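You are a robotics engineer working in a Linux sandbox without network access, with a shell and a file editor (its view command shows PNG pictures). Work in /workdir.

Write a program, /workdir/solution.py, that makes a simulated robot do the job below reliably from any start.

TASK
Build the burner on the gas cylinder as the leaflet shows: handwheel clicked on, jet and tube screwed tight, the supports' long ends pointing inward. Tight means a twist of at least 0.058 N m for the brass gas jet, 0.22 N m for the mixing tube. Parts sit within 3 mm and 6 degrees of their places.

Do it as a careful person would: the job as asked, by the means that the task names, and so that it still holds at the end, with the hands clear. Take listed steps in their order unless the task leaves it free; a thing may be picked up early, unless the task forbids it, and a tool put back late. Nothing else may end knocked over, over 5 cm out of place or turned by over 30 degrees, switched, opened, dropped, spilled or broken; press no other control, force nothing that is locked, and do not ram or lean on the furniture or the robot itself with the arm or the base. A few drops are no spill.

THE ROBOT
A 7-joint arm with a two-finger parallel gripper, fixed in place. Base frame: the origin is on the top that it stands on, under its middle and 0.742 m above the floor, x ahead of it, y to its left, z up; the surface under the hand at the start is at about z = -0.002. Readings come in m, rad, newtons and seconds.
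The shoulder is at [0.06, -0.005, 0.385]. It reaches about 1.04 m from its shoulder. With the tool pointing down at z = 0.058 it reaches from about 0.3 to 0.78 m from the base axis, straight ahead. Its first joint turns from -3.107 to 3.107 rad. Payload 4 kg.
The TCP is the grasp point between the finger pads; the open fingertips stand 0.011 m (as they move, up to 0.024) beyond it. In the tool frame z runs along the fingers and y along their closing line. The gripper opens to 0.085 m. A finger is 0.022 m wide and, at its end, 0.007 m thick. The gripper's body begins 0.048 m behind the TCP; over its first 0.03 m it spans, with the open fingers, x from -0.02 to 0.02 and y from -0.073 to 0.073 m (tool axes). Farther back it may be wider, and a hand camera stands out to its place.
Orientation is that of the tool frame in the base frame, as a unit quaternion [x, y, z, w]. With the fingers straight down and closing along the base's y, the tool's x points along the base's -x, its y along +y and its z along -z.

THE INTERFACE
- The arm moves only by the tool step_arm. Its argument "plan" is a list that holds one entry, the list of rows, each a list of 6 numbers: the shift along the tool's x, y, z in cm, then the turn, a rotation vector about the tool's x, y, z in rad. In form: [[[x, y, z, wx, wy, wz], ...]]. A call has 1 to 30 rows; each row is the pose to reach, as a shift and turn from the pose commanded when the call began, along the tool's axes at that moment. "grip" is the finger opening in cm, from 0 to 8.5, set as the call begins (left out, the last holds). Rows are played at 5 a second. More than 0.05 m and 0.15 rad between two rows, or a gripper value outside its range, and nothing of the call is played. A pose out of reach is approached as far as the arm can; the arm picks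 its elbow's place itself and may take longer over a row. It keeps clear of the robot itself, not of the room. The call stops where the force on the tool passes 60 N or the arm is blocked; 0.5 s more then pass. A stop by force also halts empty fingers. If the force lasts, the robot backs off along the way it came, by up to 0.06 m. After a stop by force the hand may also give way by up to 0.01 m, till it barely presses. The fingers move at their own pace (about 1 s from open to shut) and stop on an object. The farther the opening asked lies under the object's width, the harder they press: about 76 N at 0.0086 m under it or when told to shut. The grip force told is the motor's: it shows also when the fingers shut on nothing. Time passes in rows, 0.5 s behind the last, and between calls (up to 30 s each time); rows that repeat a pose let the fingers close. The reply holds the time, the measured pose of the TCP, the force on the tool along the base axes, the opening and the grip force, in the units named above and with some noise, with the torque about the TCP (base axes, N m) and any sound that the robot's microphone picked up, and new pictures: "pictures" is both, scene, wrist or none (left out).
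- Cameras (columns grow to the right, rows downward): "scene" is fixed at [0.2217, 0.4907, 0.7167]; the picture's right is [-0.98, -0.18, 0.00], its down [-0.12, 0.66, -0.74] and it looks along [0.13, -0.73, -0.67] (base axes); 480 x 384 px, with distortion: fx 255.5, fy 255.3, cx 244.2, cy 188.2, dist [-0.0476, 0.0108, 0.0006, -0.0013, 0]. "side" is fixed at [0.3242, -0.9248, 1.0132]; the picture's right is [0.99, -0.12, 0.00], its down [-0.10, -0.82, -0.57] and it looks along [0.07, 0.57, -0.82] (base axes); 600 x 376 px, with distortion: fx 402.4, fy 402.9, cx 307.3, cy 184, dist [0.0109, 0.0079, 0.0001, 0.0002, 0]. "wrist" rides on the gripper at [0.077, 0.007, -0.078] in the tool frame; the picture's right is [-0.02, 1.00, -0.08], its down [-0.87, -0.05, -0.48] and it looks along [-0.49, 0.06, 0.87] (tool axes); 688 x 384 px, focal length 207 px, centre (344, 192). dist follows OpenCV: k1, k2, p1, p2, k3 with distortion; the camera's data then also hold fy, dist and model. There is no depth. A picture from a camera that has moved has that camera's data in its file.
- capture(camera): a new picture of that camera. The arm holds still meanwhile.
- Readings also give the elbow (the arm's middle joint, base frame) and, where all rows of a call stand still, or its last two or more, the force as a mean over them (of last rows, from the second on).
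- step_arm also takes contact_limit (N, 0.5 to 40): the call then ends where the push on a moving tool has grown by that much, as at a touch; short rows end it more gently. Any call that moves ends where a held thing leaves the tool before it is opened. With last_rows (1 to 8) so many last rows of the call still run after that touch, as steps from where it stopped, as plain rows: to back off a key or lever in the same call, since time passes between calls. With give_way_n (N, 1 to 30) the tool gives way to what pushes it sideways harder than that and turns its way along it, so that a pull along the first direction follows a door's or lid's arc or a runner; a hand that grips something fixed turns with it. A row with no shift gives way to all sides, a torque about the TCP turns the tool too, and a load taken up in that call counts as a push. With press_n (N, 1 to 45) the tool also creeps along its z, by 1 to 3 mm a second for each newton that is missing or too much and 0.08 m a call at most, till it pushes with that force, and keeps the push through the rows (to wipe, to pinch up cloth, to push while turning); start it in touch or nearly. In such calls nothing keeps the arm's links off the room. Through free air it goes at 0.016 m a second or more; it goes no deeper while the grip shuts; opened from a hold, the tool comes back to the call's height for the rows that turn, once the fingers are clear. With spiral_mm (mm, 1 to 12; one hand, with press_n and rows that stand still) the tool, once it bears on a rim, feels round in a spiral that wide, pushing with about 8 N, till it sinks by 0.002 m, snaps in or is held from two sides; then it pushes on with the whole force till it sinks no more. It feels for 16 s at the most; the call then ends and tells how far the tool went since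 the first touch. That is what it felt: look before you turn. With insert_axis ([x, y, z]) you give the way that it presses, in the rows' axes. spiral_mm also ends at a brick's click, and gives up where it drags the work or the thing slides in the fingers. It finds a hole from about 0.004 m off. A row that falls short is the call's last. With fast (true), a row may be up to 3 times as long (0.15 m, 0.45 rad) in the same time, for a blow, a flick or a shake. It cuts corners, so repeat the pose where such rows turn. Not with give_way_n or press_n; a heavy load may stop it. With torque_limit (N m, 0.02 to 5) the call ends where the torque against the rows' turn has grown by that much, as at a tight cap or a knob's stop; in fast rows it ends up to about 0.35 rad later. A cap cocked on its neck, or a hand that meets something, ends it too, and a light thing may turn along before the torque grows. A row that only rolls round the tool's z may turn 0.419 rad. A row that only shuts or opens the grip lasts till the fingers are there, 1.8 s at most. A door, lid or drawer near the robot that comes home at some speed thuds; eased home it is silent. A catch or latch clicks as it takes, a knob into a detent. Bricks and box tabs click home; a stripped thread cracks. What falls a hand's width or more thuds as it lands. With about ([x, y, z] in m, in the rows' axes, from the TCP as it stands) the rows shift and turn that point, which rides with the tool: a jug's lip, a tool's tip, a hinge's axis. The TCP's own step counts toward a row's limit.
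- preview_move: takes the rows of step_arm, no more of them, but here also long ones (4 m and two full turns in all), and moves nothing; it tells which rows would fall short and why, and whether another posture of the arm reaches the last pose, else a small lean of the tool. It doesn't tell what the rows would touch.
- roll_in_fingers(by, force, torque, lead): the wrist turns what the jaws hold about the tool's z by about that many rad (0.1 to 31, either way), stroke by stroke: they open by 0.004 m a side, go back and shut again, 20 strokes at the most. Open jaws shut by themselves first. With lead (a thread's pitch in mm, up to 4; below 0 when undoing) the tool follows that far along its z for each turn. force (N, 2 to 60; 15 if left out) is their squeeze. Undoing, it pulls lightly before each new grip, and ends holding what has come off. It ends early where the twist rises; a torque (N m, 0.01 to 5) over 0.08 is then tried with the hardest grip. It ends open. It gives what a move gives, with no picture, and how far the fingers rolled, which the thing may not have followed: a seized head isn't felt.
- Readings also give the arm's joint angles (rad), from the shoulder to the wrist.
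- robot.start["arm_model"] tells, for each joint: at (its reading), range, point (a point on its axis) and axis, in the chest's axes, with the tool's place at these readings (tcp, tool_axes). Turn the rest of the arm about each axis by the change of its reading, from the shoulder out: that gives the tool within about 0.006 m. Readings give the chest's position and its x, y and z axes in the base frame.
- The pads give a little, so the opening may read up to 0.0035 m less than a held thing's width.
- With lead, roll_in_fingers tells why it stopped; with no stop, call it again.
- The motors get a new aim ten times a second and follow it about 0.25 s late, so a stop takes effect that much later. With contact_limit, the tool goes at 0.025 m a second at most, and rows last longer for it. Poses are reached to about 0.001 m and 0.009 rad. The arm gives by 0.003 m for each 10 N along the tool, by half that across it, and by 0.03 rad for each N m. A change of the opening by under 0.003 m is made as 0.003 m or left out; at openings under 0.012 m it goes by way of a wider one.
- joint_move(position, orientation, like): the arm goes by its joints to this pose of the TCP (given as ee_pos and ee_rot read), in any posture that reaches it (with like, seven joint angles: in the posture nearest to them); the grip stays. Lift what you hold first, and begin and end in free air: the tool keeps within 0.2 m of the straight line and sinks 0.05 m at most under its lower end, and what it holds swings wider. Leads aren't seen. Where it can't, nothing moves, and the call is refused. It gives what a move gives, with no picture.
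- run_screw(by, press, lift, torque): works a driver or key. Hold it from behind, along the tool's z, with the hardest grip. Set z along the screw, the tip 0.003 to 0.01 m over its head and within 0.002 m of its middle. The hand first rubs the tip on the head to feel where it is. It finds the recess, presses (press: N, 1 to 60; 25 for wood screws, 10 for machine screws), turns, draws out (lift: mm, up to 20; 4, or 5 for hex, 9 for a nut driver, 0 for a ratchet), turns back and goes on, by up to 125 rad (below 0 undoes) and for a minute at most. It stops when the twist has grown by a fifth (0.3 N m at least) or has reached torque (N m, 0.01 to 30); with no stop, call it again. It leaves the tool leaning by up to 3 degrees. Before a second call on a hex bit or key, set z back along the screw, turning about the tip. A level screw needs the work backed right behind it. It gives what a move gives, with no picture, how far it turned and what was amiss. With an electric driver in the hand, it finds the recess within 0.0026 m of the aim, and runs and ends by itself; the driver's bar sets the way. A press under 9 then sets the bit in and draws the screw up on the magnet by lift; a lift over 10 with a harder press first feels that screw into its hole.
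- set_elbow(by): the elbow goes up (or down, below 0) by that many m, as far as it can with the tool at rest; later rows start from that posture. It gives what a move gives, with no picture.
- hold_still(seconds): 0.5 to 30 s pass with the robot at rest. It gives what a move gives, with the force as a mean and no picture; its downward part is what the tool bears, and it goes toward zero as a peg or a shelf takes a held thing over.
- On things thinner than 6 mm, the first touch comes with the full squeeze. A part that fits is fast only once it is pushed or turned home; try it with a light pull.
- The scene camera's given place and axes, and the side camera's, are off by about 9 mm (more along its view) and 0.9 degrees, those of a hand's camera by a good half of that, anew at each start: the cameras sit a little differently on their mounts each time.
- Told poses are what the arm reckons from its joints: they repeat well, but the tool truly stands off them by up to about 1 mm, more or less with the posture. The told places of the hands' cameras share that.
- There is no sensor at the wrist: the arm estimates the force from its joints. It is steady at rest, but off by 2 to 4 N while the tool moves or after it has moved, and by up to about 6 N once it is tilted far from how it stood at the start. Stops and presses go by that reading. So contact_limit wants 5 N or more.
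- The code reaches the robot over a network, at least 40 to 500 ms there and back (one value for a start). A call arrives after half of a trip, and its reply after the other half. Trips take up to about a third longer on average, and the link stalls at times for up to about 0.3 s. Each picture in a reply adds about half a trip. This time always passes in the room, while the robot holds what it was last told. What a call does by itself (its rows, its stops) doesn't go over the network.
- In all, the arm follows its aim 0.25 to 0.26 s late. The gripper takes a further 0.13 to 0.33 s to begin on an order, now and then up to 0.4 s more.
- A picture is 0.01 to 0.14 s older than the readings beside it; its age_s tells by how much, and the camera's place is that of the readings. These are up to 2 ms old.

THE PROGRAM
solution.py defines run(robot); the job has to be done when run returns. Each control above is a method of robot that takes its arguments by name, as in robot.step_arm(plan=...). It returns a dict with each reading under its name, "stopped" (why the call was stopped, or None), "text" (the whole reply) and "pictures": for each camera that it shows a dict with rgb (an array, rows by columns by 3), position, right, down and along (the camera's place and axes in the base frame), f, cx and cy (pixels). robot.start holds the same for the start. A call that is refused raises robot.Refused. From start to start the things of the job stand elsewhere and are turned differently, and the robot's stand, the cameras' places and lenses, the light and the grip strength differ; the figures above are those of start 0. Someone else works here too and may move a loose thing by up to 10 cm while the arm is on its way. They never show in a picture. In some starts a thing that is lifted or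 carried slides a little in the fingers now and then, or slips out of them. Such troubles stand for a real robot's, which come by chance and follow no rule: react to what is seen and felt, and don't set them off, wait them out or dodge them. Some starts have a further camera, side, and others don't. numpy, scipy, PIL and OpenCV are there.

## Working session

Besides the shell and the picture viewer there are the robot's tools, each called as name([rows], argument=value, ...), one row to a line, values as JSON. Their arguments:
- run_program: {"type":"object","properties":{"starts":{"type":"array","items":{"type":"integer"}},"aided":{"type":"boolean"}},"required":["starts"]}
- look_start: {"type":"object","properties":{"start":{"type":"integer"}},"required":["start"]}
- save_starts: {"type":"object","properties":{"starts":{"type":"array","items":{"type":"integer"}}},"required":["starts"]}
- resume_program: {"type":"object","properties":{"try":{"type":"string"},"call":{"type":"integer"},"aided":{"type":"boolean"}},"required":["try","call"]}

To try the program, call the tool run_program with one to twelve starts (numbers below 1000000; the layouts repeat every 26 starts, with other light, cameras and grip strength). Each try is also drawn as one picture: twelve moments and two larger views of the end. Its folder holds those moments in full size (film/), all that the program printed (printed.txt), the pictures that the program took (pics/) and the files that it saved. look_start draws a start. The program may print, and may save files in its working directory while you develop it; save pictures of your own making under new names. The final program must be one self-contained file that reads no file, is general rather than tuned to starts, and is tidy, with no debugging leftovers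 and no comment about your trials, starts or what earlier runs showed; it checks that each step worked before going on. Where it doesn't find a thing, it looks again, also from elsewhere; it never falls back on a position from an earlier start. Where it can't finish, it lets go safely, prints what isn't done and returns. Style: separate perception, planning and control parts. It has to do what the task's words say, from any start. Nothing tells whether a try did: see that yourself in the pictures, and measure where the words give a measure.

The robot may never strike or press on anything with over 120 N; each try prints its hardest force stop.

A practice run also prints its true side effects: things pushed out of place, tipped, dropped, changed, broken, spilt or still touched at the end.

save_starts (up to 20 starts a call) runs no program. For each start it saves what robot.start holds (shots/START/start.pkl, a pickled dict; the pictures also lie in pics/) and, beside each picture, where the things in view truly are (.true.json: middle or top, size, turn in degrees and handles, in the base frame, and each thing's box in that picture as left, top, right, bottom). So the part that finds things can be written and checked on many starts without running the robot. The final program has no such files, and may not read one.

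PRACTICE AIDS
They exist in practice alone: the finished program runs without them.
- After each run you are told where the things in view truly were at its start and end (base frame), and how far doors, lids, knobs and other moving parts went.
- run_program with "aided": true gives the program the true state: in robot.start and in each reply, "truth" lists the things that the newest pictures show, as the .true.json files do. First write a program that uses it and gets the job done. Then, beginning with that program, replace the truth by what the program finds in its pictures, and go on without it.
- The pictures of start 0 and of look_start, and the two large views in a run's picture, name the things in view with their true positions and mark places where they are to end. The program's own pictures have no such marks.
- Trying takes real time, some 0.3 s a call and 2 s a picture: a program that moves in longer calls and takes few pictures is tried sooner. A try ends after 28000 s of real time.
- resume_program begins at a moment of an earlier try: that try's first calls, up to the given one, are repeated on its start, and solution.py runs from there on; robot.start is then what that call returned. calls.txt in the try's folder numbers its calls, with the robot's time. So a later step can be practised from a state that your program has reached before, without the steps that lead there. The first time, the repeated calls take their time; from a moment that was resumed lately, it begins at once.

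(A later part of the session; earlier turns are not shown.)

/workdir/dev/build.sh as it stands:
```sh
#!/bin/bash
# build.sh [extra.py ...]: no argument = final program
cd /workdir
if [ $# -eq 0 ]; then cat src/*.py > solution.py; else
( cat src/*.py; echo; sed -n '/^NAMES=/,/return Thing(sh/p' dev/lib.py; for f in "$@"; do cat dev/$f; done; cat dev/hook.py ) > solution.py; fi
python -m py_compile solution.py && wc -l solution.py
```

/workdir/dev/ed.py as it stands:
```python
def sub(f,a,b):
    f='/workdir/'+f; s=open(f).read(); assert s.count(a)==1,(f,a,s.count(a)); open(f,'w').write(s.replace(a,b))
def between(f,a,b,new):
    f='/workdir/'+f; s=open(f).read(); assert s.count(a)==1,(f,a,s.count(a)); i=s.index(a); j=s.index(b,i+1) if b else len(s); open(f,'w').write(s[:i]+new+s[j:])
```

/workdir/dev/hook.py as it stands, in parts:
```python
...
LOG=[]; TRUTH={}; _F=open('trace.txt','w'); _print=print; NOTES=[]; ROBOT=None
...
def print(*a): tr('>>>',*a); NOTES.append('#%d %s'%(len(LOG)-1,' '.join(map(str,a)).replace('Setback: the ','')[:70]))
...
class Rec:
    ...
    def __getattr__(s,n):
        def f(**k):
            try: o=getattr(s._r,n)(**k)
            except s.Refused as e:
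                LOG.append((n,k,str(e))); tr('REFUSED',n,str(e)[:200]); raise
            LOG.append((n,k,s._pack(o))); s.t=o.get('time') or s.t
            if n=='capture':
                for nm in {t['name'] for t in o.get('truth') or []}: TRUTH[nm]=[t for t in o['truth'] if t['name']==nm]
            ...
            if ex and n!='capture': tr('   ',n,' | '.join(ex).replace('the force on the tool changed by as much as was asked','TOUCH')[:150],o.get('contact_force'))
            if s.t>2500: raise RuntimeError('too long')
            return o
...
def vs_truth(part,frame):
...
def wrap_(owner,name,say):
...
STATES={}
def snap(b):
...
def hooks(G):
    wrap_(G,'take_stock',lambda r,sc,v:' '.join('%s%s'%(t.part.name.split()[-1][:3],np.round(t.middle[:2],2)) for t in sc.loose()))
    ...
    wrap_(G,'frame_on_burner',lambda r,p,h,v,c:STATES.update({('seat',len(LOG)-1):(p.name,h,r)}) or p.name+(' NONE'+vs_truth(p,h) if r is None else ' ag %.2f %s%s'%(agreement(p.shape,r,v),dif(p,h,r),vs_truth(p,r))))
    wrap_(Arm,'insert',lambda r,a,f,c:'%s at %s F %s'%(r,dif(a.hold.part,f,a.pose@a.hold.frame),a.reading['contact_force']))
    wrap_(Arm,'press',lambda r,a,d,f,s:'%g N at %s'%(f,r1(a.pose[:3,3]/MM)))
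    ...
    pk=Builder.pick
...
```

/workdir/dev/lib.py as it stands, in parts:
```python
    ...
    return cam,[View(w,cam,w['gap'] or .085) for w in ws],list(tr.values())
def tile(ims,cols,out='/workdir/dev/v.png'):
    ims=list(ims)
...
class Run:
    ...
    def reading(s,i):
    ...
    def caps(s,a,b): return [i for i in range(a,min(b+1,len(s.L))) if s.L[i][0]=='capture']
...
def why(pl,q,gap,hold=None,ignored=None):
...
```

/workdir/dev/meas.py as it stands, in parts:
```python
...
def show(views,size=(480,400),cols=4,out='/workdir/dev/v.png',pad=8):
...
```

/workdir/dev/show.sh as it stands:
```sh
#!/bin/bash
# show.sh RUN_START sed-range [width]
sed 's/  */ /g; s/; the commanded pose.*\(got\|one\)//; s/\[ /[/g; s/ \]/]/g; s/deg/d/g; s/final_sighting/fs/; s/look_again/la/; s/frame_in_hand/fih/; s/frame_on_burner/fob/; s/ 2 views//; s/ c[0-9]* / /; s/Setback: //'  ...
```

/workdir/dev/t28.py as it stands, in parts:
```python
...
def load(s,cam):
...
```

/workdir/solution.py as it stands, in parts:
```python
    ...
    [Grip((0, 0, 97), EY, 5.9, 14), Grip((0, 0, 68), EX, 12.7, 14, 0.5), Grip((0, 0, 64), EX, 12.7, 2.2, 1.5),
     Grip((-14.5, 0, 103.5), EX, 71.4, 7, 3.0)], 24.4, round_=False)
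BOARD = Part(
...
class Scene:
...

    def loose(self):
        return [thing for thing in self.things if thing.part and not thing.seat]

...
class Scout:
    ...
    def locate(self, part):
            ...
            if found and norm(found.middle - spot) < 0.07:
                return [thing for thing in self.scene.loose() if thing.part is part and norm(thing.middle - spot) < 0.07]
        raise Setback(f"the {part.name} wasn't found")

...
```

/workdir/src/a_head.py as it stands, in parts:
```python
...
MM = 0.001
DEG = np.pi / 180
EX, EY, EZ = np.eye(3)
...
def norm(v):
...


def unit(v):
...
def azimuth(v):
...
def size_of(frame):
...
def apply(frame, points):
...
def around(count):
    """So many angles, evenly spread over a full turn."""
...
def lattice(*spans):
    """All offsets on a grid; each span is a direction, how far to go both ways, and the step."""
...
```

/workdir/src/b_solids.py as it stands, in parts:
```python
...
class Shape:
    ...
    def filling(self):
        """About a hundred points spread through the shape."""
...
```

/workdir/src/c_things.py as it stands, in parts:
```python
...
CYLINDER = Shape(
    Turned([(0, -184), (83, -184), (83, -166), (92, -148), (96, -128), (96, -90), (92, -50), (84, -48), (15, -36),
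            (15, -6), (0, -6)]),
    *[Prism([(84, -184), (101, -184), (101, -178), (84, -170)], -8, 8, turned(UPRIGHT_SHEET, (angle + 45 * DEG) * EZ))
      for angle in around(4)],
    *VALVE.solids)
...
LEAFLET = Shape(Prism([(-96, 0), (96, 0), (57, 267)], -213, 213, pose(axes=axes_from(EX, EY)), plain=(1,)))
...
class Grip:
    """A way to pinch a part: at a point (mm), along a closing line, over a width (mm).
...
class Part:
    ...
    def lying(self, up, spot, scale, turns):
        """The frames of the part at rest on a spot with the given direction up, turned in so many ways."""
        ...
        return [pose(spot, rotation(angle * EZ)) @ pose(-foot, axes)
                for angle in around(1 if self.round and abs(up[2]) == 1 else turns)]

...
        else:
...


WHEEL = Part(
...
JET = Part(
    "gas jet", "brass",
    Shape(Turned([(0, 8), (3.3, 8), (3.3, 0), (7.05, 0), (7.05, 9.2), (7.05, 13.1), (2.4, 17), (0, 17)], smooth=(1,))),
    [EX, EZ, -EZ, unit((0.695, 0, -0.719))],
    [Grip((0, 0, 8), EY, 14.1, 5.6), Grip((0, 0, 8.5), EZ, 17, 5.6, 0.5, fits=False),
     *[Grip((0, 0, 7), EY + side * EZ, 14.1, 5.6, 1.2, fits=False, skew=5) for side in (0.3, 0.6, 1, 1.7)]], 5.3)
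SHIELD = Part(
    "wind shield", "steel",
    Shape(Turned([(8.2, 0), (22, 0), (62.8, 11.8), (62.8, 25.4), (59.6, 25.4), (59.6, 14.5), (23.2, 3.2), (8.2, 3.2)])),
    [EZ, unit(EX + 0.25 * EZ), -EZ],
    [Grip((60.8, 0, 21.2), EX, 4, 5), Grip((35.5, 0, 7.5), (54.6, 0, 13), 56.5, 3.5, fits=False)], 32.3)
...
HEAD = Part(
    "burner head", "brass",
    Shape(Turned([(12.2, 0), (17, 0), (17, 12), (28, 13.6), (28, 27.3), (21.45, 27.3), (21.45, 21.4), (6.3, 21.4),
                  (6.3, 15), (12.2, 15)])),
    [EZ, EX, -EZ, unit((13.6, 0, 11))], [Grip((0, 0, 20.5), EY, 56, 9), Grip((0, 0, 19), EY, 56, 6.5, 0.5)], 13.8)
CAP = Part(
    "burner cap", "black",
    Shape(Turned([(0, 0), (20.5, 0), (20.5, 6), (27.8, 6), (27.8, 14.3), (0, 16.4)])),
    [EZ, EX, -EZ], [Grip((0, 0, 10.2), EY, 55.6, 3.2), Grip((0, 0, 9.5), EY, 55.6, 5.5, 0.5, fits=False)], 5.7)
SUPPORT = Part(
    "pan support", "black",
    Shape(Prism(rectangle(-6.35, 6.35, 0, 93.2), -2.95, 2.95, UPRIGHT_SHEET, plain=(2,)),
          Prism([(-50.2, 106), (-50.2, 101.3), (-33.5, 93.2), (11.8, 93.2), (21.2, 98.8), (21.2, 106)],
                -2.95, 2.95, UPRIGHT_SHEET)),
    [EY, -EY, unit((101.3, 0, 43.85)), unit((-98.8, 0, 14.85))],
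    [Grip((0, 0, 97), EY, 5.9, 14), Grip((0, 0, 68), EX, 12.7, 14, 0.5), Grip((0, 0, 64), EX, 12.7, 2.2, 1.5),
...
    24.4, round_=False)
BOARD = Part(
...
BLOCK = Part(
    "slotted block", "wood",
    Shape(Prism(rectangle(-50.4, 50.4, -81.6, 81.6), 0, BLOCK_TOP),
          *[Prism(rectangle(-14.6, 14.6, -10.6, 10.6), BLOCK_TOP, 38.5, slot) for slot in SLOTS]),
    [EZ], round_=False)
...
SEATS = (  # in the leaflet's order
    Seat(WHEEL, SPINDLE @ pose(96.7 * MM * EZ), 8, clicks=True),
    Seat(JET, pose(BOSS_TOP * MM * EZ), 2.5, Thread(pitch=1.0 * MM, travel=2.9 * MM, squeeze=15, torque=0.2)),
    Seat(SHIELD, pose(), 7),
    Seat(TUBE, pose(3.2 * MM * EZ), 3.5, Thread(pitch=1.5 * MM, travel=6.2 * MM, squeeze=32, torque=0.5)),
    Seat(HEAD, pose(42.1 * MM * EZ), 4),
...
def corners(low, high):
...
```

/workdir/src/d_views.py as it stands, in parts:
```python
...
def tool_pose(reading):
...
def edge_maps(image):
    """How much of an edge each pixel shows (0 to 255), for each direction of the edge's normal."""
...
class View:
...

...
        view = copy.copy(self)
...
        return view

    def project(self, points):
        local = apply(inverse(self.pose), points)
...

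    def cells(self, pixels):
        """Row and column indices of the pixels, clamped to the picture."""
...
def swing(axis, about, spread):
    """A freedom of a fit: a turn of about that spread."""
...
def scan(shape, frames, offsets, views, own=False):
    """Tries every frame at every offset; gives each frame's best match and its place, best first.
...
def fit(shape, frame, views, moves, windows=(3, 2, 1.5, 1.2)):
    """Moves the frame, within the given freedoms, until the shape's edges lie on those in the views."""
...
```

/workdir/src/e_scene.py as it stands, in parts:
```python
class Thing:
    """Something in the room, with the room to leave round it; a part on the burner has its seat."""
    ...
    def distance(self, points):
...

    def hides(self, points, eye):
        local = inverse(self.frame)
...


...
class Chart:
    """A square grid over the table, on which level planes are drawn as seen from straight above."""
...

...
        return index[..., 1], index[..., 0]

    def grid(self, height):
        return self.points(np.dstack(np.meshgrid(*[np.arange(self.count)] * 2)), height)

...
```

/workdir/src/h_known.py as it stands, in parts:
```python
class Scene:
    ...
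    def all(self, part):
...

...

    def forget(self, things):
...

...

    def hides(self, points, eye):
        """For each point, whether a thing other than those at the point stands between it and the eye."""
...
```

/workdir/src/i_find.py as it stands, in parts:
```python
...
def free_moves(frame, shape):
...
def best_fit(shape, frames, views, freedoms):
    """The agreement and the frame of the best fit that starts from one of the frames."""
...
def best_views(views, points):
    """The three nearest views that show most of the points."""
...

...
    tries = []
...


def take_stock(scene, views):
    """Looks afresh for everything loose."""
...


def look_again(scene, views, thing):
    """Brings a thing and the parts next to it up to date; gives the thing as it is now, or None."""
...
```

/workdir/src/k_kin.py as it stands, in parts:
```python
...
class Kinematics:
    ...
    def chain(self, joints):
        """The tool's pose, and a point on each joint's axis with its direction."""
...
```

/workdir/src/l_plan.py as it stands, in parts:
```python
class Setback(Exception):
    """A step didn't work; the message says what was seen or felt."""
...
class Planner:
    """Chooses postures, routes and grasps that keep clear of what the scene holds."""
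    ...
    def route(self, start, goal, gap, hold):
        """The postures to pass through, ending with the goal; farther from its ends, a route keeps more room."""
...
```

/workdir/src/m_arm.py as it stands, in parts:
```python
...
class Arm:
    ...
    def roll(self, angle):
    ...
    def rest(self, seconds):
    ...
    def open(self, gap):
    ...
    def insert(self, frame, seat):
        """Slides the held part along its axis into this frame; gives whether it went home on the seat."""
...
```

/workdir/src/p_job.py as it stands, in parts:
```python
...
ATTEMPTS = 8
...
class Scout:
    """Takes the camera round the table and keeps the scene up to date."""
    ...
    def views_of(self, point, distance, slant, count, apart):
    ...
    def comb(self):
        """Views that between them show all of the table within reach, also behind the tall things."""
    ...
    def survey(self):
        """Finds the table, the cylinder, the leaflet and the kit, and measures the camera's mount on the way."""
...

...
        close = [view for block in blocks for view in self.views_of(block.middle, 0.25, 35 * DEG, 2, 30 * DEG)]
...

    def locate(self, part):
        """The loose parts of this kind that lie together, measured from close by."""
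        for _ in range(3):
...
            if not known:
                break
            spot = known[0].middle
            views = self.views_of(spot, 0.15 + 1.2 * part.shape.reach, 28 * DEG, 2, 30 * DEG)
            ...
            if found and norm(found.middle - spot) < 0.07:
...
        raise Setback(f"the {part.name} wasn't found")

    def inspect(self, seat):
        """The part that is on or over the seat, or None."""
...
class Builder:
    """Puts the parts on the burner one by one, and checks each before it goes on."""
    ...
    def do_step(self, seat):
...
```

```bash
cd /workdir/dev; cat > /tmp/e.py <<'E'
import sys; sys.path.insert(0,'/workdir/dev')
from ed import *
sub('src/c_things.py','''     Grip((-14.5, 0, 103.5), EX, 71.4, 7, 3.0)], 24.4, round_=False)''',
'''     Grip((-14.5, 0, 103.5), EX, 71.4, 7, 3.0), Grip((-23, 0, 99.6), EZ, 12.8, 2.2, 1.5, fits=False)],
    24.4, round_=False)''')
sub('src/c_things.py','''                for angle in around(1 if self.round and abs(up[2]) == 1 else turns)]

''','''                for angle in around(1 if self.round and abs(up[2]) == 1 else turns)]

    def tumbled(self, scale):
        """The frames of the part on the origin in attitudes of all kinds; a flat part has one of its faces upward."""
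        if self.round:
            tilts = np.linspace(0, np.pi, 13)
            ups = [(np.round((np.sin(tilt), 0, np.cos(tilt)), 9), 1 + int(23 * np.sin(tilt))) for tilt in tilts]
        else:
            ups = [(unit(face + lean), 30) for face in (EY, -EY) for lean in lattice((EX, 0.6, 0.3), (EZ, 0.6, 0.3))]
        return [frame for up, turns in ups for frame in self.lying(up, np.zeros(3), scale, turns)]

''')
sub('src/d_views.py','''    def project(self, points):''','''    def coarser(self, factor):
        """The view with the edges that a picture so many times smaller would show."""
        view = copy.copy(self)
        small = cv2.resize(self.vivid, (self.size / factor).astype(int), interpolation=cv2.INTER_AREA)
        view.edge_maps = np.array([cv2.resize(edges, self.size) for edges in edge_maps(small)])
        return view

    def project(self, points):''')
sub('src/e_scene.py','''    def grid(self, height):''','''    def cells(self, points):
        """Row and column indices of the points, clamped to the chart."""
        index = np.clip(np.round((points[..., :2] - self.corner) / self.cell), 0, self.count - 1).astype(int)
        return index[..., 1], index[..., 0]

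    def grid(self, height):''')
sub('src/h_known.py','''    def hides(self, points, eye):''','''    def relief(self, grid):
        """The height of the first surface below each point of a grid."""
        points = grid.reshape(-1, 3).copy()
        falling = np.arange(len(points))
        while len(falling):
            room = np.minimum(self.distance(points[falling]), points[falling, 2] - self.level)
            points[falling, 2] -= np.where(room > 0.5 * MM, np.clip(room, 1.5 * MM, 0.05), room)
            falling = falling[room > 0.5 * MM]
        return points[:, 2].reshape(grid.shape[:-1])

    def hides(self, points, eye):''')
sub('src/i_find.py','''def take_stock(scene, views):''','''def find_perched(scene, views, part, perch):
    """The merit and the thing of a part that has come to rest, in any attitude, on top of another thing."""
    shape, step = part.shape, 0.13 * part.shape.reach
    chart = Chart(perch.middle, 0.09 + shape.reach, 2 * MM)
    relief = scene.relief(chart.grid(scene.level + 0.35))
    spots = lattice((EX, 0.09, step), (EY, 0.09, step))
    spots = spots[norm(spots) < min(perch.shape.reach, 0.09)] + perch.middle * (1, 1, 0)
    coarse = [view.coarser(max(step * view.focal / norm(view.eye - perch.frame[:3, 3]) / 1.3, 1)) for view in views]
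    tries = []
    for frame in part.tumbled(size_of(scene.valve)):
        body = apply(frame, np.vstack([shape.corners[::2], shape.filling[::2]]))
        rises = np.max(relief[chart.cells(spots[:, None] + body)] - body[:, 2], axis=1)
        tries += scan(shape, [frame], spots + np.outer(rises, EZ), coarse)
    frames = [fit(shape, frame, views, free_moves(frame, shape), windows=(5, 4, 3))
              for _, frame in sorted(tries, key=first)[-12:]]
    merit, frame = best_fit(shape, frames, views, free_moves)
    return merit, Thing(shape, frame, part=part)


def take_stock(scene, views):''')
between('src/p_job.py','''    def locate(self, part):''','''            spot = known[0].middle''','''    def hunt(self, part):
        """Looks for a missing part all over the table, and then in the shield and on the cylinder."""
        scene = self.scene
        blocks = scene.all(BLOCK) if part is SUPPORT else []
        close = [view for block in blocks for view in self.views_of(block.middle, 0.25, 35 * DEG, 2, 30 * DEG)]
        take_stock(scene, close + self.comb())
        for perch in [Thing(CYLINDER, scene.valve), *scene.loose(SHIELD)]:
            if not scene.loose(part):
                views = self.views_of(perch.frame[:3, 3], 0.2 + part.shape.reach, 20 * DEG, 4, 20 * DEG)
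                merit, thing = find_perched(scene, views, part, perch)
                if merit > 0.7 * scene.clarity:
                    scene.things.append(thing)

    def locate(self, part):
        """The loose parts of this kind that lie together, measured from close by."""
        for _ in range(3):
            if not self.scene.loose(part):
                self.hunt(part)
            known = self.scene.loose(part)
            if not known:
                break
''')
sub('src/p_job.py','''                return [thing for thing in self.scene.loose() if thing.part is part and norm(thing.middle - spot) < 0.07]''',
'''                return [thing for thing in self.scene.loose(part) if norm(thing.middle - spot) < 0.07]''')
sub('src/h_known.py','''    def loose(self):
        return [thing for thing in self.things if thing.part and not thing.seat]''','''    def loose(self, part=None):
        """The parts, of one kind or of all, that aren't on a seat."""
        return [thing for thing in self.things if thing.part and part in (None, thing.part) and not thing.seat]''')
E
python /tmp/e.py; sed -n '/def hunt/,/def inspect/p' ../src/p_job.py
```

```text
    def hunt(self, part):
        """Looks for a missing part all over the table, and then in the shield and on the cylinder."""
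        scene = self.scene
        blocks = scene.all(BLOCK) if part is SUPPORT else []
        close = [view for block in blocks for view in self.views_of(block.middle, 0.25, 35 * DEG, 2, 30 * DEG)]
        take_stock(scene, close + self.comb())
        for perch in [Thing(CYLINDER, scene.valve), *scene.loose(SHIELD)]:
            if not scene.loose(part):
                views = self.views_of(perch.frame[:3, 3], 0.2 + part.shape.reach, 20 * DEG, 4, 20 * DEG)
                merit, thing = find_perched(scene, views, part, perch)
                if merit > 0.7 * scene.clarity:
                    scene.things.append(thing)

    def locate(self, part):
        """The loose parts of this kind that lie together, measured from close by."""
        for _ in range(3):
            if not self.scene.loose(part):
                self.hunt(part)
            known = self.scene.loose(part)
            if not known:
                break
            spot = known[0].middle
            views = self.views_of(spot, 0.15 + 1.2 * part.shape.reach, 28 * DEG, 2, 30 * DEG)
            found = look_again(self.scene, views, known[0])
            if found and norm(found.middle - spot) < 0.07:
                return [thing for thing in self.scene.loose(part) if norm(thing.middle - spot) < 0.07]
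        raise Setback(f"the {part.name} wasn't found")

    def inspect(self, seat):
```

```bash
cd /workdir/dev; cat > /tmp/e.py <<'E'
import sys; sys.path.insert(0,'/workdir/dev')
from ed import *
between('src/p_job.py','''    def hunt(self, part):''','''    def inspect(self, seat):''','''    def look_on_table(self, part):
        """The loose parts of this kind that lie together on the table, measured from close by."""
        scene = self.scene
        for _ in range(3):
            if not scene.loose(part):
                blocks = scene.all(BLOCK) if part is SUPPORT else []
                close = [view for block in blocks for view in self.views_of(block.middle, 0.25, 35 * DEG, 2, 30 * DEG)]
                take_stock(scene, close + self.comb())
            if not scene.loose(part):
                break
            known = scene.loose(part)[0]
            views = self.views_of(known.middle, 0.15 + 1.2 * part.shape.reach, 28 * DEG, 2, 30 * DEG)
            found = look_again(scene, views, known)
            if found and norm(found.middle - known.middle) < 0.07:
                return [thing for thing in scene.loose(part) if norm(thing.middle - known.middle) < 0.07]
        return []

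    def look_on_things(self, part):
        """A list with the part, if it has fallen on the cylinder or into the shield."""
        scene = self.scene
        for perch in [Thing(CYLINDER, scene.valve), *scene.loose(SHIELD)]:
            views = self.views_of(perch.frame[:3, 3], 0.2 + part.shape.reach, 20 * DEG, 4, 20 * DEG)
            merit, thing = find_perched(scene, views, part, perch)
            if merit > 0.7 * scene.clarity:
                scene.things.append(thing)
                return [thing]
        return []

    def locate(self, part):
        things = self.look_on_table(part) or self.look_on_things(part)
        if not things:
            raise Setback(f"the {part.name} wasn't found")
        return things

''')
sub('dev/hook.py','''    wrap_(Arm,'insert',''','''    wrap_(G,'find_perched',lambda r,sc,v,p,pe:snap(BUILDER) or STATES.update({('perch',len(LOG)-1):(p.name,pe.frame,len(v))}) or '%s on %s %d views merit %.2f/%.2f at %s%s'%(p.name,pe.part and 'shield',len(v),r[0],sc.clarity,r[1].middle,vs_truth(p,r[1].frame)))
    wrap_(Arm,'insert',''')
sub('dev/hook.py','if s.t>2500:',"if s.t>globals().get('TMAX',2500):")
E
python /tmp/e.py; cat > inject.py <<'E'


# ---- dev: practice drops ----
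TMAX=7000; ATTEMPTS=4
_travel=Scout.travel; _DROPPED=set(); _NOW=[None]
def _drop_travel(self,goal,gap=None):
    arm=self.arm; hold=arm.hold; kin=self.planner.kinematics
    if not hold or _NOW[0] in _DROPPED or norm((kin.chain(goal)[0][:3,3]-self.scene.valve[:3,3]))>.2: return _travel(self,goal,gap)
    _DROPPED.add(_NOW[0]); rng=np.random.default_rng(int(abs(self.scene.valve[0,3])*1e7)+_NOW[0])
    if rng.random()>DROP_SHARE: return _travel(self,goal,gap)
    stops=[arm.joints]+self.planner.route(arm.joints,goal,arm.gap,hold)
    path=np.vstack([np.linspace(a,b,40) for a,b in itertools.pairwise(stops)]); pos=np.array([kin.chain(q)[0][:3,3] for q in path])
    s=np.r_[0,np.cumsum(norm(np.diff(pos,axis=0)))]
    at=s[-1]-rng.uniform(.02,.14) if rng.random()<NEAR_SHARE else rng.uniform(0,s[-1])
    k=min(np.searchsorted(s,at),len(s)-1)
    for q in stops[1:k//40+1]: arm.swing(q)
    arm.swing(path[k]); arm.open(min(arm.gap+.02,.085)); arm.rest(1.0)
    raise Setback(f'INJ the {hold.part.name} dropped at r %.2f z %.2f'%(norm((pos[k]-self.scene.valve[:3,3])[:2]),pos[k][2]))
Scout.travel=_drop_travel
DROP_SHARE=1.0; NEAR_SHARE=.5
_do=Builder.do_step
def _do_step(self,seat):
    _NOW[0]=SEATS.index(seat)
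    if seat.part in (HEAD,CAP) and SEATS[_NOW[0]-1] not in self.done: return
    try: _do(self,seat)
    except Setback as e: print('FAILED',e)
Builder.do_step=_do_step
def _build(self):
    self.scout.survey()
    for seat in SEATS: self.do_step(seat)
    if len(self.done)<9: raise Setback('some')
Builder.build=_build
E
./build.sh inject.py; cat > t44.py <<'E'
from lib import *
# smoke test of the perch search with comb views
R=Run('026_66'); sc=R.scene(183); sh=sc.loose(SHIELD)[0]; sc.forget(sc.loose(JET))
vs=best_views([R.view(i) for i in R.caps(84,200)],apply(sh.frame,sh.shape.filling)); print([norm(v.eye-sh.middle) for v in vs])
for p in (JET,HEAD,SUPPORT):
    t=time.time(); m,th=find_perched(sc,vs,p,sh); print(p.name,len(p.tumbled(1)),m,th.middle,time.time()-t)
t=time.time(); m,th=find_perched(sc,vs,JET,Thing(CYLINDER,sc.valve)); print(m,th.middle,time.time()-t)
E
python t44.py
```

```text
2244 solution.py
[np.float64(0.4075982096526843), np.float64(0.408013891338152), np.float64(0.44436999745574096)]
gas jet 182 0.6012890808740071 [ 0.406  0.426 -0.001] 12.528429508209229
burner head 182 0.29825228464543607 [0.435 0.377 0.031] 3.084582805633545
pan support 1500 0.32657629339300565 [0.382 0.409 0.059] 8.65128231048584
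0.6569547608912728 [0.331 0.168 0.146] 24.11968421936035
```

run_program(starts=[104,105,106,107,108,109], aided=true)

```text
start 104: the program ran to its end; ended at 3366 s after 908 calls; force stops 0; side effects: stove dish was dropped, not set down; stove cap was dropped, not set down; stove arm1 was dropped, not set down; stove arm3 was dropped, not set down; stove head was dropped, not set down; picture: runs/027_start104/film.png
truly, at the start (base frame, m): wind shield middle [0.615, -0.287, 0.011], turned -41.0 degrees; brass burner head middle [0.506, -0.12, 0.012], turned 146.0 degrees; black burner cap middle [0.39, -0.586, 0.007], turned 8.0 degrees; pan support middle [0.281, -0.108, 0.064], turned -42.0 degrees; pan support middle [0.32, -0.065, 0.064], turned -42.0 degrees; pan support middle [0.359, -0.022, 0.064], turned -42.0 degrees; red handwheel middle [0.351, -0.469, 0.026], turned 151.0 degrees; brass gas jet middle [0.559, -0.481, 0.005], turned 48.0 degrees; mixing tube middle [0.671, -0.494, 0.012], turned -152.0 degrees
truly, at the end (base frame, m): wind shield middle [0.383, -0.217, 0.195], turned 164.0 degrees; brass burner head middle [0.383, -0.217, 0.238], turned 28.0 degrees; black burner cap middle [0.383, -0.216, 0.254], turned -15.0 degrees; pan support middle [0.488, -0.048, 0.001], turned -62.0 degrees; pan support middle [0.389, -0.285, 0.221], turned -85.0 degrees; pan support middle [0.441, -0.176, 0.222], turned 35.0 degrees; red handwheel middle [0.294, -0.278, 0.161], turned 125.0 degrees; brass gas jet middle [0.531, -0.302, 0.005], turned -52.0 degrees; mixing tube middle [0.383, -0.216, 0.212], turned -131.0 degrees
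t3365 c1206 #51 Setback: INJ the handwheel dropped at r 0.22 z 0.21.; #193 Setback: INJ the gas jet dropped at r 0.08 z 0.26.; #244 Setback: no hold was found on the gas jet.; #906 Stopped: some. Not done: gas jet, pan support. 19

start 105: the program ran to its end; ended at 3068 s after 979 calls; force stops 0; side effects: stove arm1 was dropped, not set down; stove head was dropped, not set down; stove arm3 was dropped, not set down; stove cap was dropped, not set down; stove tube was dropped, not set down; picture: runs/027_start105/film.png
truly, at the start (base frame, m): wind shield middle [0.328, 0.254, 0.011], turned -52.0 degrees; brass burner head middle [0.361, -0.1, 0.012], turned -51.0 degrees; black burner cap middle [0.502, -0.103, 0.007], turned 29.0 degrees; pan support middle [0.554, 0.493, 0.063], turned -142.0 degrees; pan support middle [0.589, 0.449, 0.063], turned -142.0 degrees; pan support middle [0.623, 0.405, 0.063], turned -142.0 degrees; red handwheel middle [0.369, 0.007, 0.025], turned 62.0 degrees; brass gas jet middle [0.494, -0.032, 0.006], turned -113.0 degrees; mixing tube middle [0.472, 0.308, 0.012], turned 9.0 degrees; parts board middle [0.381, 0.057, 0.011], turned -119.0 degrees
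truly, at the end (base frame, m): wind shield middle [0.514, 0.162, 0.188], turned -14.0 degrees; brass burner head middle [0.514, 0.162, 0.23], turned 145.0 degrees; black burner cap middle [0.515, 0.162, 0.246], turned -165.0 degrees; pan support middle [0.522, 0.228, 0.214], turned 83.0 degrees; pan support middle [0.453, 0.135, 0.214], turned -157.0 degrees; pan support middle [0.568, 0.123, 0.214], turned -36.0 degrees; red handwheel middle [0.43, 0.225, 0.156], turned 53.0 degrees; mixing tube middle [0.514, 0.162, 0.205], turned 101.0 degrees; parts board middle [0.381, 0.056, 0.011], turned -118.0 degrees
t3068 c662 #51 Setback: INJ the handwheel dropped at r 0.26 z 0.12.; #138 Setback: INJ the gas jet dropped at r 0.06 z 0.26.; #182 gas jet isn't in the fingers.; #978 The burner is built. 16

start 106: the program ran to its end; ended at 4253 s after 1363 calls; force stops 9, the hardest at 68 N; side effects: stove dish was dropped, not set down; stove arm3 was dropped, not set down; stove cap was dropped, not set down; stove tube was dropped, not set down; picture: runs/027_start106/film.png
truly, at the start (base frame, m): wind shield middle [0.31, 0.019, 0.005], turned 3.0 degrees; brass burner head middle [0.176, -0.327, 0.006], turned -17.0 degrees; black burner cap middle [0.205, -0.189, 0.0], turned 91.0 degrees; pan support middle [0.41, -0.669, 0.059], turned 92.0 degrees; pan support middle [0.351, -0.671, 0.059], turned 92.0 degrees; pan support middle [0.293, -0.673, 0.059], turned 92.0 degrees; red handwheel middle [0.548, -0.248, 0.019], turned -83.0 degrees; brass gas jet middle [0.445, -0.298, -0.001], turned 33.0 degrees; mixing tube middle [0.487, -0.119, 0.006], turned -125.0 degrees
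truly, at the end (base frame, m): wind shield middle [0.31, -0.41, 0.19], turned 9.0 degrees; brass burner head middle [0.309, -0.41, 0.234], turned 125.0 degrees; black burner cap middle [0.31, -0.411, 0.256], turned -105.0 degrees; pan support middle [0.414, -0.667, 0.025], turned 91.0 degrees; pan support middle [0.347, -0.352, 0.217], turned 57.0 degrees; pan support middle [0.239, -0.407, 0.218], turned 177.0 degrees; red handwheel middle [0.419, -0.416, 0.156], turned 87.0 degrees; brass gas jet middle [0.445, -0.298, -0.001], turned 33.0 degrees; mixing tube middle [0.31, -0.411, 0.208], turned 37.0 degrees
t4253 c1537 #90 Setback: INJ the handwheel dropped at r 0.23 z 0.11.; #196 Setback: no hold was found on the gas jet.; #248 Setback: no hold was found on the gas jet.; #1360 Stopped: some. Not done: gas jet, pan support. 24

start 107: the program ran to its end; ended at 2831 s after 840 calls; force stops 0; side effects: stove tube was dropped, not set down; stove dish was dropped, not set down; stove arm1 was dropped, not set down; picture: runs/027_start107/film.png
truly, at the start (base frame, m): wind shield middle [0.374, 0.484, 0.006], turned 163.0 degrees; brass burner head middle [0.56, 0.316, 0.007], turned 143.0 degrees; black burner cap middle [0.644, 0.517, 0.001], turned -140.0 degrees; pan support middle [-0.004, 0.292, 0.061], turned -11.0 degrees; pan support middle [0.006, 0.35, 0.061], turned -11.0 degrees; pan support middle [0.017, 0.409, 0.061], turned -11.0 degrees; red handwheel middle [0.467, 0.218, 0.021], turned 166.0 degrees; brass gas jet middle [0.589, 0.194, 0.0], turned -146.0 degrees; mixing tube middle [0.63, 0.373, 0.007], turned 18.0 degrees
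truly, at the end (base frame, m): wind shield middle [0.236, 0.298, 0.194], turned -62.0 degrees; brass burner head middle [0.56, 0.316, 0.007], turned 143.0 degrees; black burner cap middle [0.644, 0.517, 0.001], turned -140.0 degrees; pan support middle [0.175, 0.259, 0.222], turned -148.0 degrees; pan support middle [0.298, 0.265, 0.221], turned -28.0 degrees; pan support middle [0.234, 0.369, 0.221], turned 92.0 degrees; red handwheel middle [0.24, 0.187, 0.159], turned -178.0 degrees; brass gas jet middle [0.236, 0.298, 0.206], turned 156.0 degrees; mixing tube middle [0.609, 0.319, 0.007], turned 150.0 degrees
t2831 c1107 #49 Setback: INJ the handwheel dropped at r 0.15 z 0.19.; #128 Setback: INJ the gas jet dropped at r 0.09 z 0.28.; #189 gas jet isn't where it was.; #838 Stopped: some. Not done: mixing tube, burner head, burner cap. 17

start 108: the program ran to its end; ended at 3670 s after 1162 calls; force stops 47, the hardest at 154 N; side effects: stove jet on the floor; stove arm1 on the floor; stove arm3 was dropped, not set down; stove arm1 was dropped, not set down; picture: runs/027_start108/film.png
truly, at the start (base frame, m): wind shield middle [0.652, 0.013, 0.007], turned -122.0 degrees; brass burner head middle [0.486, -0.259, 0.008], turned -165.0 degrees; black burner cap middle [0.903, -0.166, 0.003], turned -14.0 degrees; pan support middle [0.288, -0.008, 0.059], turned -35.0 degrees; pan support middle [0.32, 0.038, 0.059], turned -35.0 degrees; pan support middle [0.352, 0.084, 0.059], turned -35.0 degrees; red handwheel middle [0.446, -0.391, 0.022], turned 117.0 degrees; brass gas jet middle [0.406, -0.408, 0.002], turned -2.0 degrees; mixing tube middle [0.28, -0.204, 0.008], turned -34.0 degrees; leaflet middle [0.355, 0.254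, 0.123], turned -30.0 degrees; slotted block middle [0.328, 0.033, 0.014], turned -35.0 degrees
truly, at the end (base frame, m): wind shield middle [0.591, -0.328, 0.007], turned -118.0 degrees; brass burner head middle [0.486, -0.259, 0.008], turned -165.0 degrees; black burner cap middle [0.903, -0.166, 0.003], turned -14.0 degrees; pan support middle [0.114, -0.212, -0.742], turned 119.0 degrees; pan support middle [0.478, -0.176, 0.211], turned -61.0 degrees; pan support middle [0.479, -0.061, 0.211], turned 59.0 degrees; red handwheel middle [0.392, -0.209, 0.152], turned 149.0 degrees; brass gas jet middle [-0.101, -0.656, -0.738], turned -101.0 degrees; mixing tube middle [0.39, -0.152, 0.135], turned -142.0 degrees; leaflet middle [0.353, 0.255, 0.123], turned -28.0 degrees; slotted block middle [0.328, 0.032, 0.014], turned -35.0 degrees
t3670 c1266 #84 Setback: INJ the handwheel dropped at r 0.15 z 0.16.; #210 Setback: no hold was found on the gas jet.; #341 Setback: no hold was found on the gas jet.; #1161 Stopped: some. Not done: gas jet, mixing tube, burner head, burner cap 20

start 109: the program ran to its end; ended at 3271 s after 1185 calls; force stops 0; side effects: stove cap on the floor; stove arm3 was dropped, not set down; stove arm1 was dropped, not set down; stove cap was dropped, not set down; stove dish was dropped, not set down; stove head was dropped, not set down; picture: runs/027_start109/film.png
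truly, at the start (base frame, m): wind shield middle [0.674, -0.575, 0.007], turned 135.0 degrees; brass burner head middle [0.389, -0.639, 0.008], turned -44.0 degrees; black burner cap middle [0.655, -0.332, 0.002], turned -42.0 degrees; pan support middle [0.219, -0.17, 0.062], turned -61.0 degrees; pan support middle [0.271, -0.141, 0.062], turned -61.0 degrees; pan support middle [0.323, -0.112, 0.062], turned -61.0 degrees; red handwheel middle [0.584, -0.509, 0.022], turned 129.0 degrees; brass gas jet middle [0.744, -0.463, 0.001], turned 46.0 degrees; mixing tube middle [0.564, -0.308, 0.008], turned -103.0 degrees; leaflet middle [0.465, 0.018, 0.131], turned -58.0 degrees
truly, at the end (base frame, m): 
t3271 c799 #50 Setback: INJ the handwheel dropped at r 0.20 z 0.15.; #189 Setback: INJ the gas jet dropped at r 0.31 z 0.21.; #243 gas jet wasn't found.; #1183 Stopped: some. Not done: burner cap, pan support. 21
```

```bash
cd /workdir/dev; cat > s2.sh <<'E'
#!/bin/bash
# s2.sh RUN_START first-call last-call [width]: compact trace
./show.sh $1 p 400 | awk -v a=$2 -v b=$3 '{k=substr($1,2)+0} k>=a&&k<=b' | sed 's/ t[0-9]* / /; s/take_stock.*\(...\[[^[]*\)$/stock ..\1/; s/ moved \[[^]]*\] [0-9.]*d//; s/find_perched/perch/; s/pan support/sup/; s/mixing //; s/burner //; s/gas //; s/wind //; s/hand\(wheel\)/\1/; s/ cost / /; s/ tilts / /; s/stopped: //; s/step_arm //; s/>>> the />>> /' | grep -v " detour grip" | cut -c1-${4:-130}
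E
chmod +x s2.sh; ./s2.sh 027_108 84 1200 | grep -v "TOUCH\|fih\| fs ag" | awk '/passed 60|force on the tool/{n++; if(n>4) next} {print}' | head -90
```

```text
#84 >>> INJ the wheel dropped at r 0.15 z 0.16.
#119 stock ..tub[0.28 -0.2]
#125 la wheel ag 0.61 at [0.36 -0.266 0.011] err [0.1 -0.3 0.9] 180.0d
#125 pick wheel grip 0 1.3 0.6 [18, 18]
#141 press 20 N at [389.1 -214.4 169.7]
#142 heard: snap [-23.0, -22.8, 0.6]
#142 press 32 N at [389. -212.9 169.7]
#143 insert True at [-1.1 0.2 -0.1] 1.3d F [-15.8, -13.9, 0.8]
#151 fob wheel ag 0.61 [-0.7 -0.6 -1.1] 2.1d err [-0.5 -0.6 0.3] 177.7d
#151 do_step ===== wheel
#182 joint_move the force on the tool passed its limit at 60 N (the readings are from after the stop) [2.1, -3.1, -1.5]
#193 stock ..tub[0.28 -0.2]
#202 perch jet on None 4 views merit 0.42/0.63 at [0.37 -0.117 0.188] err [-36.5 291. 186.4] 162.5d
#210 perch jet on shield 4 views merit 0.49/0.63 at [0.652 0.013 -0.004] err [245.5 421.4 -5.5] 84.9d
#210 detour None
#210 >>> no hold was found on the jet.
#215 la jet NONE
#232 joint_move the force on the tool passed its limit at 64 N (the readings are from after the stop) [0.6, -0.9, 0.0]
#252 joint_move the force on the tool passed its limit at 60 N (the readings are from after the stop) [0.9, -2.2, -1.8]
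#255 stock ..jet[0.41 -0.41]
#260 la jet ag 0.59 at [0.407 -0.409 0.002] err [0.6 -0.6 0.4] 0.9d
#260 pick jet grip 1 1.2 1.0 [15, 0]
#272 heard: thud [0.6, -1.1, 1.6]
#273 heard: thud, thud [1.2, 1.0, -1.5]
#278 la jet NONE
#296 joint_move the arm was blocked [-4.2, -3.2, 4.0]
#297 joint_move the arm was blocked (hand on something outside) [-2.2, -5.8, 2.8]
#298 joint_move the force on the tool passed its limit at 68 N (the readings are from after the stop) [-0.5, -2.0, -1.4]
#299 joint_move the arm was blocked (hand on something outside) [0.3, -2.1, 4.1]
#300 joint_move the arm was blocked (hand on something outside) [-1.1, -6.3, 1.3]
#302 joint_move the arm was blocked (hand on something outside) [-0.4, -3.5, 2.4]
#324 stock ..tub[0.28 -0.2]
#333 perch jet on None 4 views merit 0.41/0.63 at [0.409 -0.196 0.163] err [510.1 459.6 900.7] 82.0d
#341 perch jet on shield 4 views merit 0.48/0.63 at [0.65 0.013 -0.005] err [751.3 668.8 732.8] 67.7d
#341 detour None
#341 >>> no hold was found on the jet.
#346 la jet NONE
#383 stock ..tub[0.28 -0.2]
#391 perch jet on None 4 views merit 0.46/0.63 at [0.369 -0.117 0.188] err [469.9 538.9 926.3] 82.7d
#391 pick jet grip 0 2.1 1.5 [38, 36]
#397 >>> jet isn't in the fingers.
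#405 la jet NONE
#416 joint_move the arm was blocked (hand on something outside) [1.0, -0.6, -0.3]
#417 joint_move the arm was blocked (hand on something outside) [2.3, 1.1, -0.9]
#418 joint_move the arm was blocked (hand on something outside) [0.6, -3.1, 1.2]
#419 joint_move the arm was blocked (hand on something outside) [1.9, 0.3, -0.9]
#421 joint_move the arm was blocked (hand on something outside) [-3.8, -2.9, 1.1]
#427 joint_move the arm was blocked (hand on something outside) [3.4, -1.0, 3.6]
#449 stock ..tub[0.28 -0.2]
#458 perch jet on None 4 views merit 0.40/0.63 at [0.367 -0.116 0.192] err [467.9 540.4 929.7] 81.5d
#466 perch jet on shield 4 views merit 0.29/0.63 at [0.653 -0.04 0.026] err [754.1 615.9 763.5] 74.7d
#466 >>> jet wasn't found.
#467 >>> FAILED the jet couldn't be put on
#467 do_step ===== jet
#471 la shield ag 0.71 at [0.652 0.013 0.008] err [0.1 -0. 1.3] 0.0d
#471 pick shield grip 0 0.1 0.0 [0, 0]
#480 heard: thud [1.1, -1.1, 0.1]
#481 >>> INJ the shield dropped at r 0.24 z 0.15.
#514 joint_move the arm was blocked (hand on something outside) [-2.1, -2.4, 0.5]
#515 joint_move the arm was blocked [2.3, -2.0, 0.0]
#516 joint_move the wrist leant on something, up to 74 N | the arm was blocked [9.7, -10.9, 8.5]
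#518 joint_move the arm was blocked [1.3, -1.0, -1.7]
#519 joint_move the arm was blocked (hand on something outside) [0.7, -1.1, 0.8]
#520 joint_move the arm was blocked [0.8, -3.6, -2.1]
#521 joint_move the arm was blocked [1.5, -0.6, -3.6]
#522 joint_move the arm was blocked (hand on something outside) [-0.7, -5.3, 2.7]
#529 stock ..tub[0.28 -0.2]
#535 la shield ag 0.74 at [0.687 -0.005 0.008] err [0.5 0.1 1.4] 0.0d
#535 pick shield grip 0 0.1 0.1 [0, 0]
#551 insert True at [0.1 0.6 0.] 0.1d F [0.4, -0.6, 1.6]
#558 fob shield ag 0.74 [0.9 0.7 -0.5] 0.8d err [0.8 0.2 0.5] 0.8d
#558 do_step ===== shield
#564 la tube ag 0.44 at [0.28 -0.205 0.009] err [0.3 -0.9 1.1] 0.1d
#564 pick tube grip 0 1.5 2.1 [40, 54]
#574 heard: thud [1.3, -1.9, -0.6]
#575 >>> INJ the tube dropped at r 0.09 z 0.28.
#613 stock ..hea[0.49 -0.26]
#621 perch tube on None 4 views merit 0.30/0.63 at [0.399 -0.197 0.168] err [8.8 -44.5 32.5] 110.2d
#621 >>> tube wasn't found.
#631 joint_move the arm was blocked (hand on something outside) [-1.3, -5.1, 1.5]
#657 stock ..hea[0.49 -0.26]
#666 perch tube on None 4 views merit 0.28/0.63 at [0.406 -0.196 0.171] err [16.3 -44.4 36.] 65.7d
#666 >>> tube wasn't found.
#708 stock ..hea[0.49 -0.26]
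#716 perch tube on None 4 views merit 0.30/0.63 at [0.415 -0.188 0.187] err [25.2 -35.6 51.6] 89.2d
#716 >>> tube wasn't found.
#717 >>> FAILED the tube couldn't be put on
#717 do_step ===== tube
#717 do_step ===== head
#717 do_step ===== cap
```

```bash
cd /workdir/dev; cat > t45.py <<'E'
from lib import *
for a in sys.argv[1:]:
    R=Run(a); S=R.S[R.keys[0]]; print(a,'table',S['table'].round(2).tolist(),'leaflet',apply(S['leaflet'],LEAFLET.middle)); last=-9
    for i,(n,k,o) in enumerate(R.L):
        if n=='joint_move' and isinstance(o,dict) and o['stopped'] and 'left the tool' not in o['stopped']:
            if i-last>4:
                sc=R.scene(i); pl=Planner(R.kin,sc); T=tool_pose(o)
                print(i,'from',np.round(R.reading(i-1)['ee_pos'],2),'to',np.round(k['position'],2),'at',np.round(o['ee_pos'],2),'z',T[:3,2].round(1),'elb',np.round(o['elbow'],2),why(pl,R.q(i),.085),o['stopped'][12:45])
            last=i
E
python t45.py 027_108 027_106 | sed 's/  */ /g; s/\[ /[/g; s/0\././g'; grep -h "N (\|up to" ../runs/027_start108/trace.txt | grep -E "[0-9]{3} N" | cut -c1-150; python - <<'E'
import cv2,glob,numpy as np
ims=[cv2.imread(sorted(glob.glob(f'/workdir/runs/027_start{n}/film/*'))[0]) for n in (108,106)]
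cv2.imwrite('/workdir/dev/v.png',np.hstack(ims))
E
```

```text
027_108 table [[-1.47, -1.16], [-.46, -2.1], [1.35, -.17], [.34, .77]] leaflet [.355 .252 .126]
182 from [.71 -.13 .35] to [.61 .33 .34] at [.65 .22 .35] z [.1 -. -1. ] elb [.34 .1 .68] 46.1 load stand the tool passed its limit at 60 
232 from [.69 -.17 .35] to [.57 .36 .35] at [.63 .25 .34] z [.3 -. -1. ] elb [.28 .11 .73] 48.4 load stand the tool passed its limit at 64 
252 from [.26 .45 .36] to [.74 -.1 .36] at [.38 .41 .36] z [.3 .3 -.9] elb [.18 .08 .78] 58.1 load stand the tool passed its limit at 60 
296 from [.61 .07 .34] to [.48 .48 .34] at [.51 .32 .34] z [.2 -.1 -1. ] elb [.25 .12 .74] 5.1 load stand blocked; the commanded pose is no
416 from [.5 .33 .35] to [.58 .39 .35] at [.5 .33 .35] z [.2 -.2 -1. ] elb [.22 .16 .74] 49.7 load stand blocked (hand on something outsid
427 from [.42 .4 .35] to [.52 .45 .34] at [.43 .38 .36] z [-. -. -1.] elb [.23 .16 .73] 49.2 load stand blocked (hand on something outsid
514 from [.75 -.04 .35] to [.5 .49 .34] at [.68 .24 .35] z [.2 -.1 -1. ] elb [.35 .11 .67] 45.9 load stand blocked (hand on something outsid
631 from [.21 .16 .36] to [.45 .45 .34] at [.4 .37 .36] z [-.1 -.1 -1. ] elb [.23 .16 .74] 49.8 load stand blocked (hand on something outsid
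800 from [.73 -.05 .34] to [.48 .44 .35] at [.63 .25 .34] z [.1 -.1 -1. ] elb [.33 .1 .69] 46.2 load stand the tool passed its limit at 64 
906 from [.19 .4 .34] to [.68 .19 .34] at [.55 .28 .38] z [. .1 -1. ] elb [.28 .09 .73] 48.9 load stand the tool passed its limit at 60 
919 from [.55 -.02 .36] to [.4 .47 .38] at [.46 .39 .37] z [.1 .4 -.9] elb [.21 .07 .77] 55.7 load stand the tool passed its limit at 64 
1023 from [.78 .17 .16] to [.47 .35 .2 ] at [.68 .23 .17] z [. .2 -1. ] elb [.4 .09 .61] 47.3 load stand the tool passed its limit at 154
1056 from [.54 .3 .36] to [.51 .31 .16] at [.54 .31 .36] z [.4 .1 -.9] elb [.19 .1 .77] 56.1 load stand the tool passed its limit at 66 
1100 from [.73 .1 .2 ] to [.74 .26 .16] at [.75 .18 .18] z [.3 .1 -.9] elb [.4 .04 .62] 46.8 load stand the tool passed its limit at 62 
027_106 table [[-.19, -1.03], [.69, -1.07], [.76, .2], [-.12, .25]] leaflet [-.007 -.774 .12 ]
#635 t2022 c801     joint_move stopped: the force on the tool passed its limit at 105 N (the readings are from after the stop); the commanded pose is 
#1023 t3229 c1137     joint_move stopped: the force on the tool passed its limit at 154 N (the readings are from after the stop); the commanded pose iTraceback (most recent call last):
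  File "/workdir/dev/t45.py", line 7, in <module>
    sc=R.scene(i); pl=Planner(R.kin,sc); T=tool_pose(o)
  File "/workdir/dev/lib.py", line 84, in scene
    S=s.S[max(k for k in s.keys if k<=i)]; sc=Scene(); sc.set_table(S['table']); sc.valve=S['valve']; sc.floor=sc.level=S['level']; sc.headroom=.14; sc.clarity=S.get('clarity',.7)
          ~~~^^^^^^^^^^^^^^^^^^^^^^^^^^^
ValueError: max() iterable argument is empty
```

View /workdir/dev/v.png

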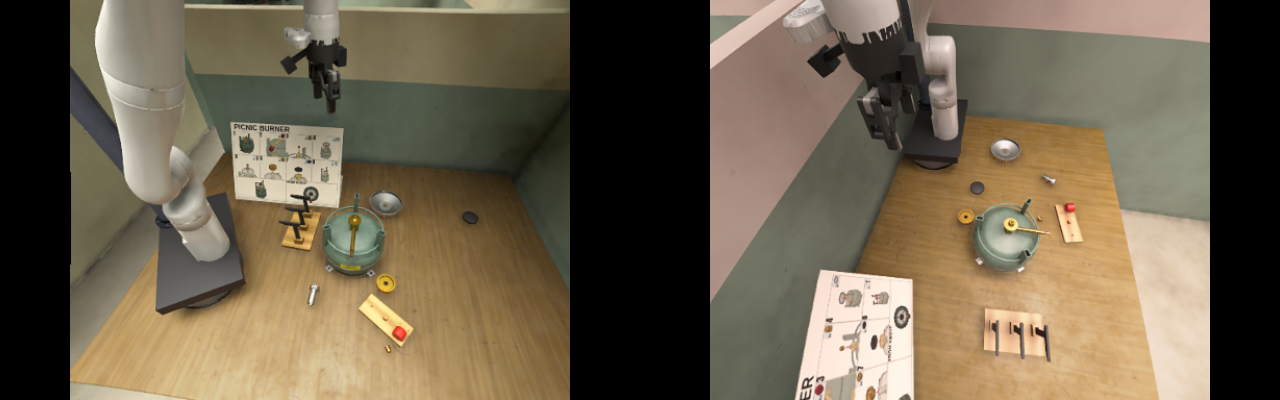

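```bash
cd /workdir/dev; cat > t46.py <<'E'
from lib import *
import collections
L=collections.defaultdict(list)
for f in sorted(glob.glob('../runs/0[12]*/states.pkl')):
    S=pickle.load(open(f,'rb')); ks=[k for k in S if isinstance(k,int)]
    if not ks: continue
    S=S[min(ks)]; T=S['table']; n=int(f.split('start')[1].split('/')[0]); e=np.roll(T,-1,0)-T; k=norm(e).argmax(); u=unit(e[k]); v=u[::-1]*(-1,1)
    L[n%26].append('%d:%.0f[%.0f %.0f|%.0f %.0f]'%(n,azimuth(u)/DEG%180,*np.sort(np.abs([(T@u).min(),(T@u).max()]))*100,*np.sort(np.abs([(T@v).min(),(T@v).max()]))*100))
for k in range(26): print(k,' '.join(sorted(set(L[k]))[:4]))
E
python t46.py; ./s2.sh 027_106 0 90 150 | head -12
```

```text
0 104:125[24 104|23 66] 52:125[24 104|24 65] 78:125[25 104|23 66]
1 105:54[21 107|11 78] 53:54[21 109|11 79]
2 106:87[24 103|13 75] 80:87[25 103|13 75]
3 107:3[39 89|13 75] 81:3[39 89|13 75] 81:3[39 89|14 75]
4 108:47[80 185|28 110] 56:150[20 108|30 59]
5 109:131[11 118|32 57] 57:131[10 118|32 57]
6 84:1[25 103|15 73]
7 59:93[20 108|14 74]
8 86:88[48 81|11 78]
9 87:102[45 84|12 77]
10 88:100[23 106|20 69]
11 63:134[22 105|16 73]
12 64:170[7 110|15 74] 64:170[7 110|16 73]
13 65:54[15 114|40 49]
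14 66:169[39 89|13 76]
15 67:133[12 117|17 71] 67:133[12 117|17 72]
16 94:102[20 108|20 69]
17 95:148[36 91|9 79]
18 70:125[23 105|20 68]
19 97:34[23 105|9 80]
20 98:141[20 109|11 78]
21 99:125[56 71|10 78]
22 100:95[28 99|13 75]
23 101:97[19 108|15 73]
24 76:121[17 111|16 74] 76:121[17 112|17 73]
25 103:142[19 110|32 58]
#7 the upper arm leant on something, up to 51 N | hardest press of base, trunk or arm so far: 41 N | stopped in row 4: the arm was blocked (upper arm 
#9 joint_move hardest press of base, trunk or arm so far: 41 N [-2.2, 3.5, 1.0]
#10 joint_move hardest press of base, trunk or arm so far: 41 N [-0.7, -0.2, 0.1]
#11 joint_move hardest press of base, trunk or arm so far: 41 N [1.7, 1.1, 2.3]
#13 joint_move hardest press of base, trunk or arm so far: 41 N [-0.6, 1.3, 3.0]
#15 joint_move hardest press of base, trunk or arm so far: 41 N [-0.1, 1.7, 0.7]
#17 joint_move hardest press of base, trunk or arm so far: 41 N [0.0, 1.9, 1.6]
#18 joint_move hardest press of base, trunk or arm so far: 41 N [0.9, 0.6, 3.7]
#20 joint_move hardest press of base, trunk or arm so far: 41 N [0.3, 1.8, 1.5]
#22 joint_move hardest press of base, trunk or arm so far: 41 N [0.1, 1.7, 2.3]
#24 joint_move hardest press of base, trunk or arm so far: 41 N [0.6, -0.5, 0.9]
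#26 joint_move hardest press of base, trunk or arm so far: 41 N [0.4, 1.0, 2.1]
```

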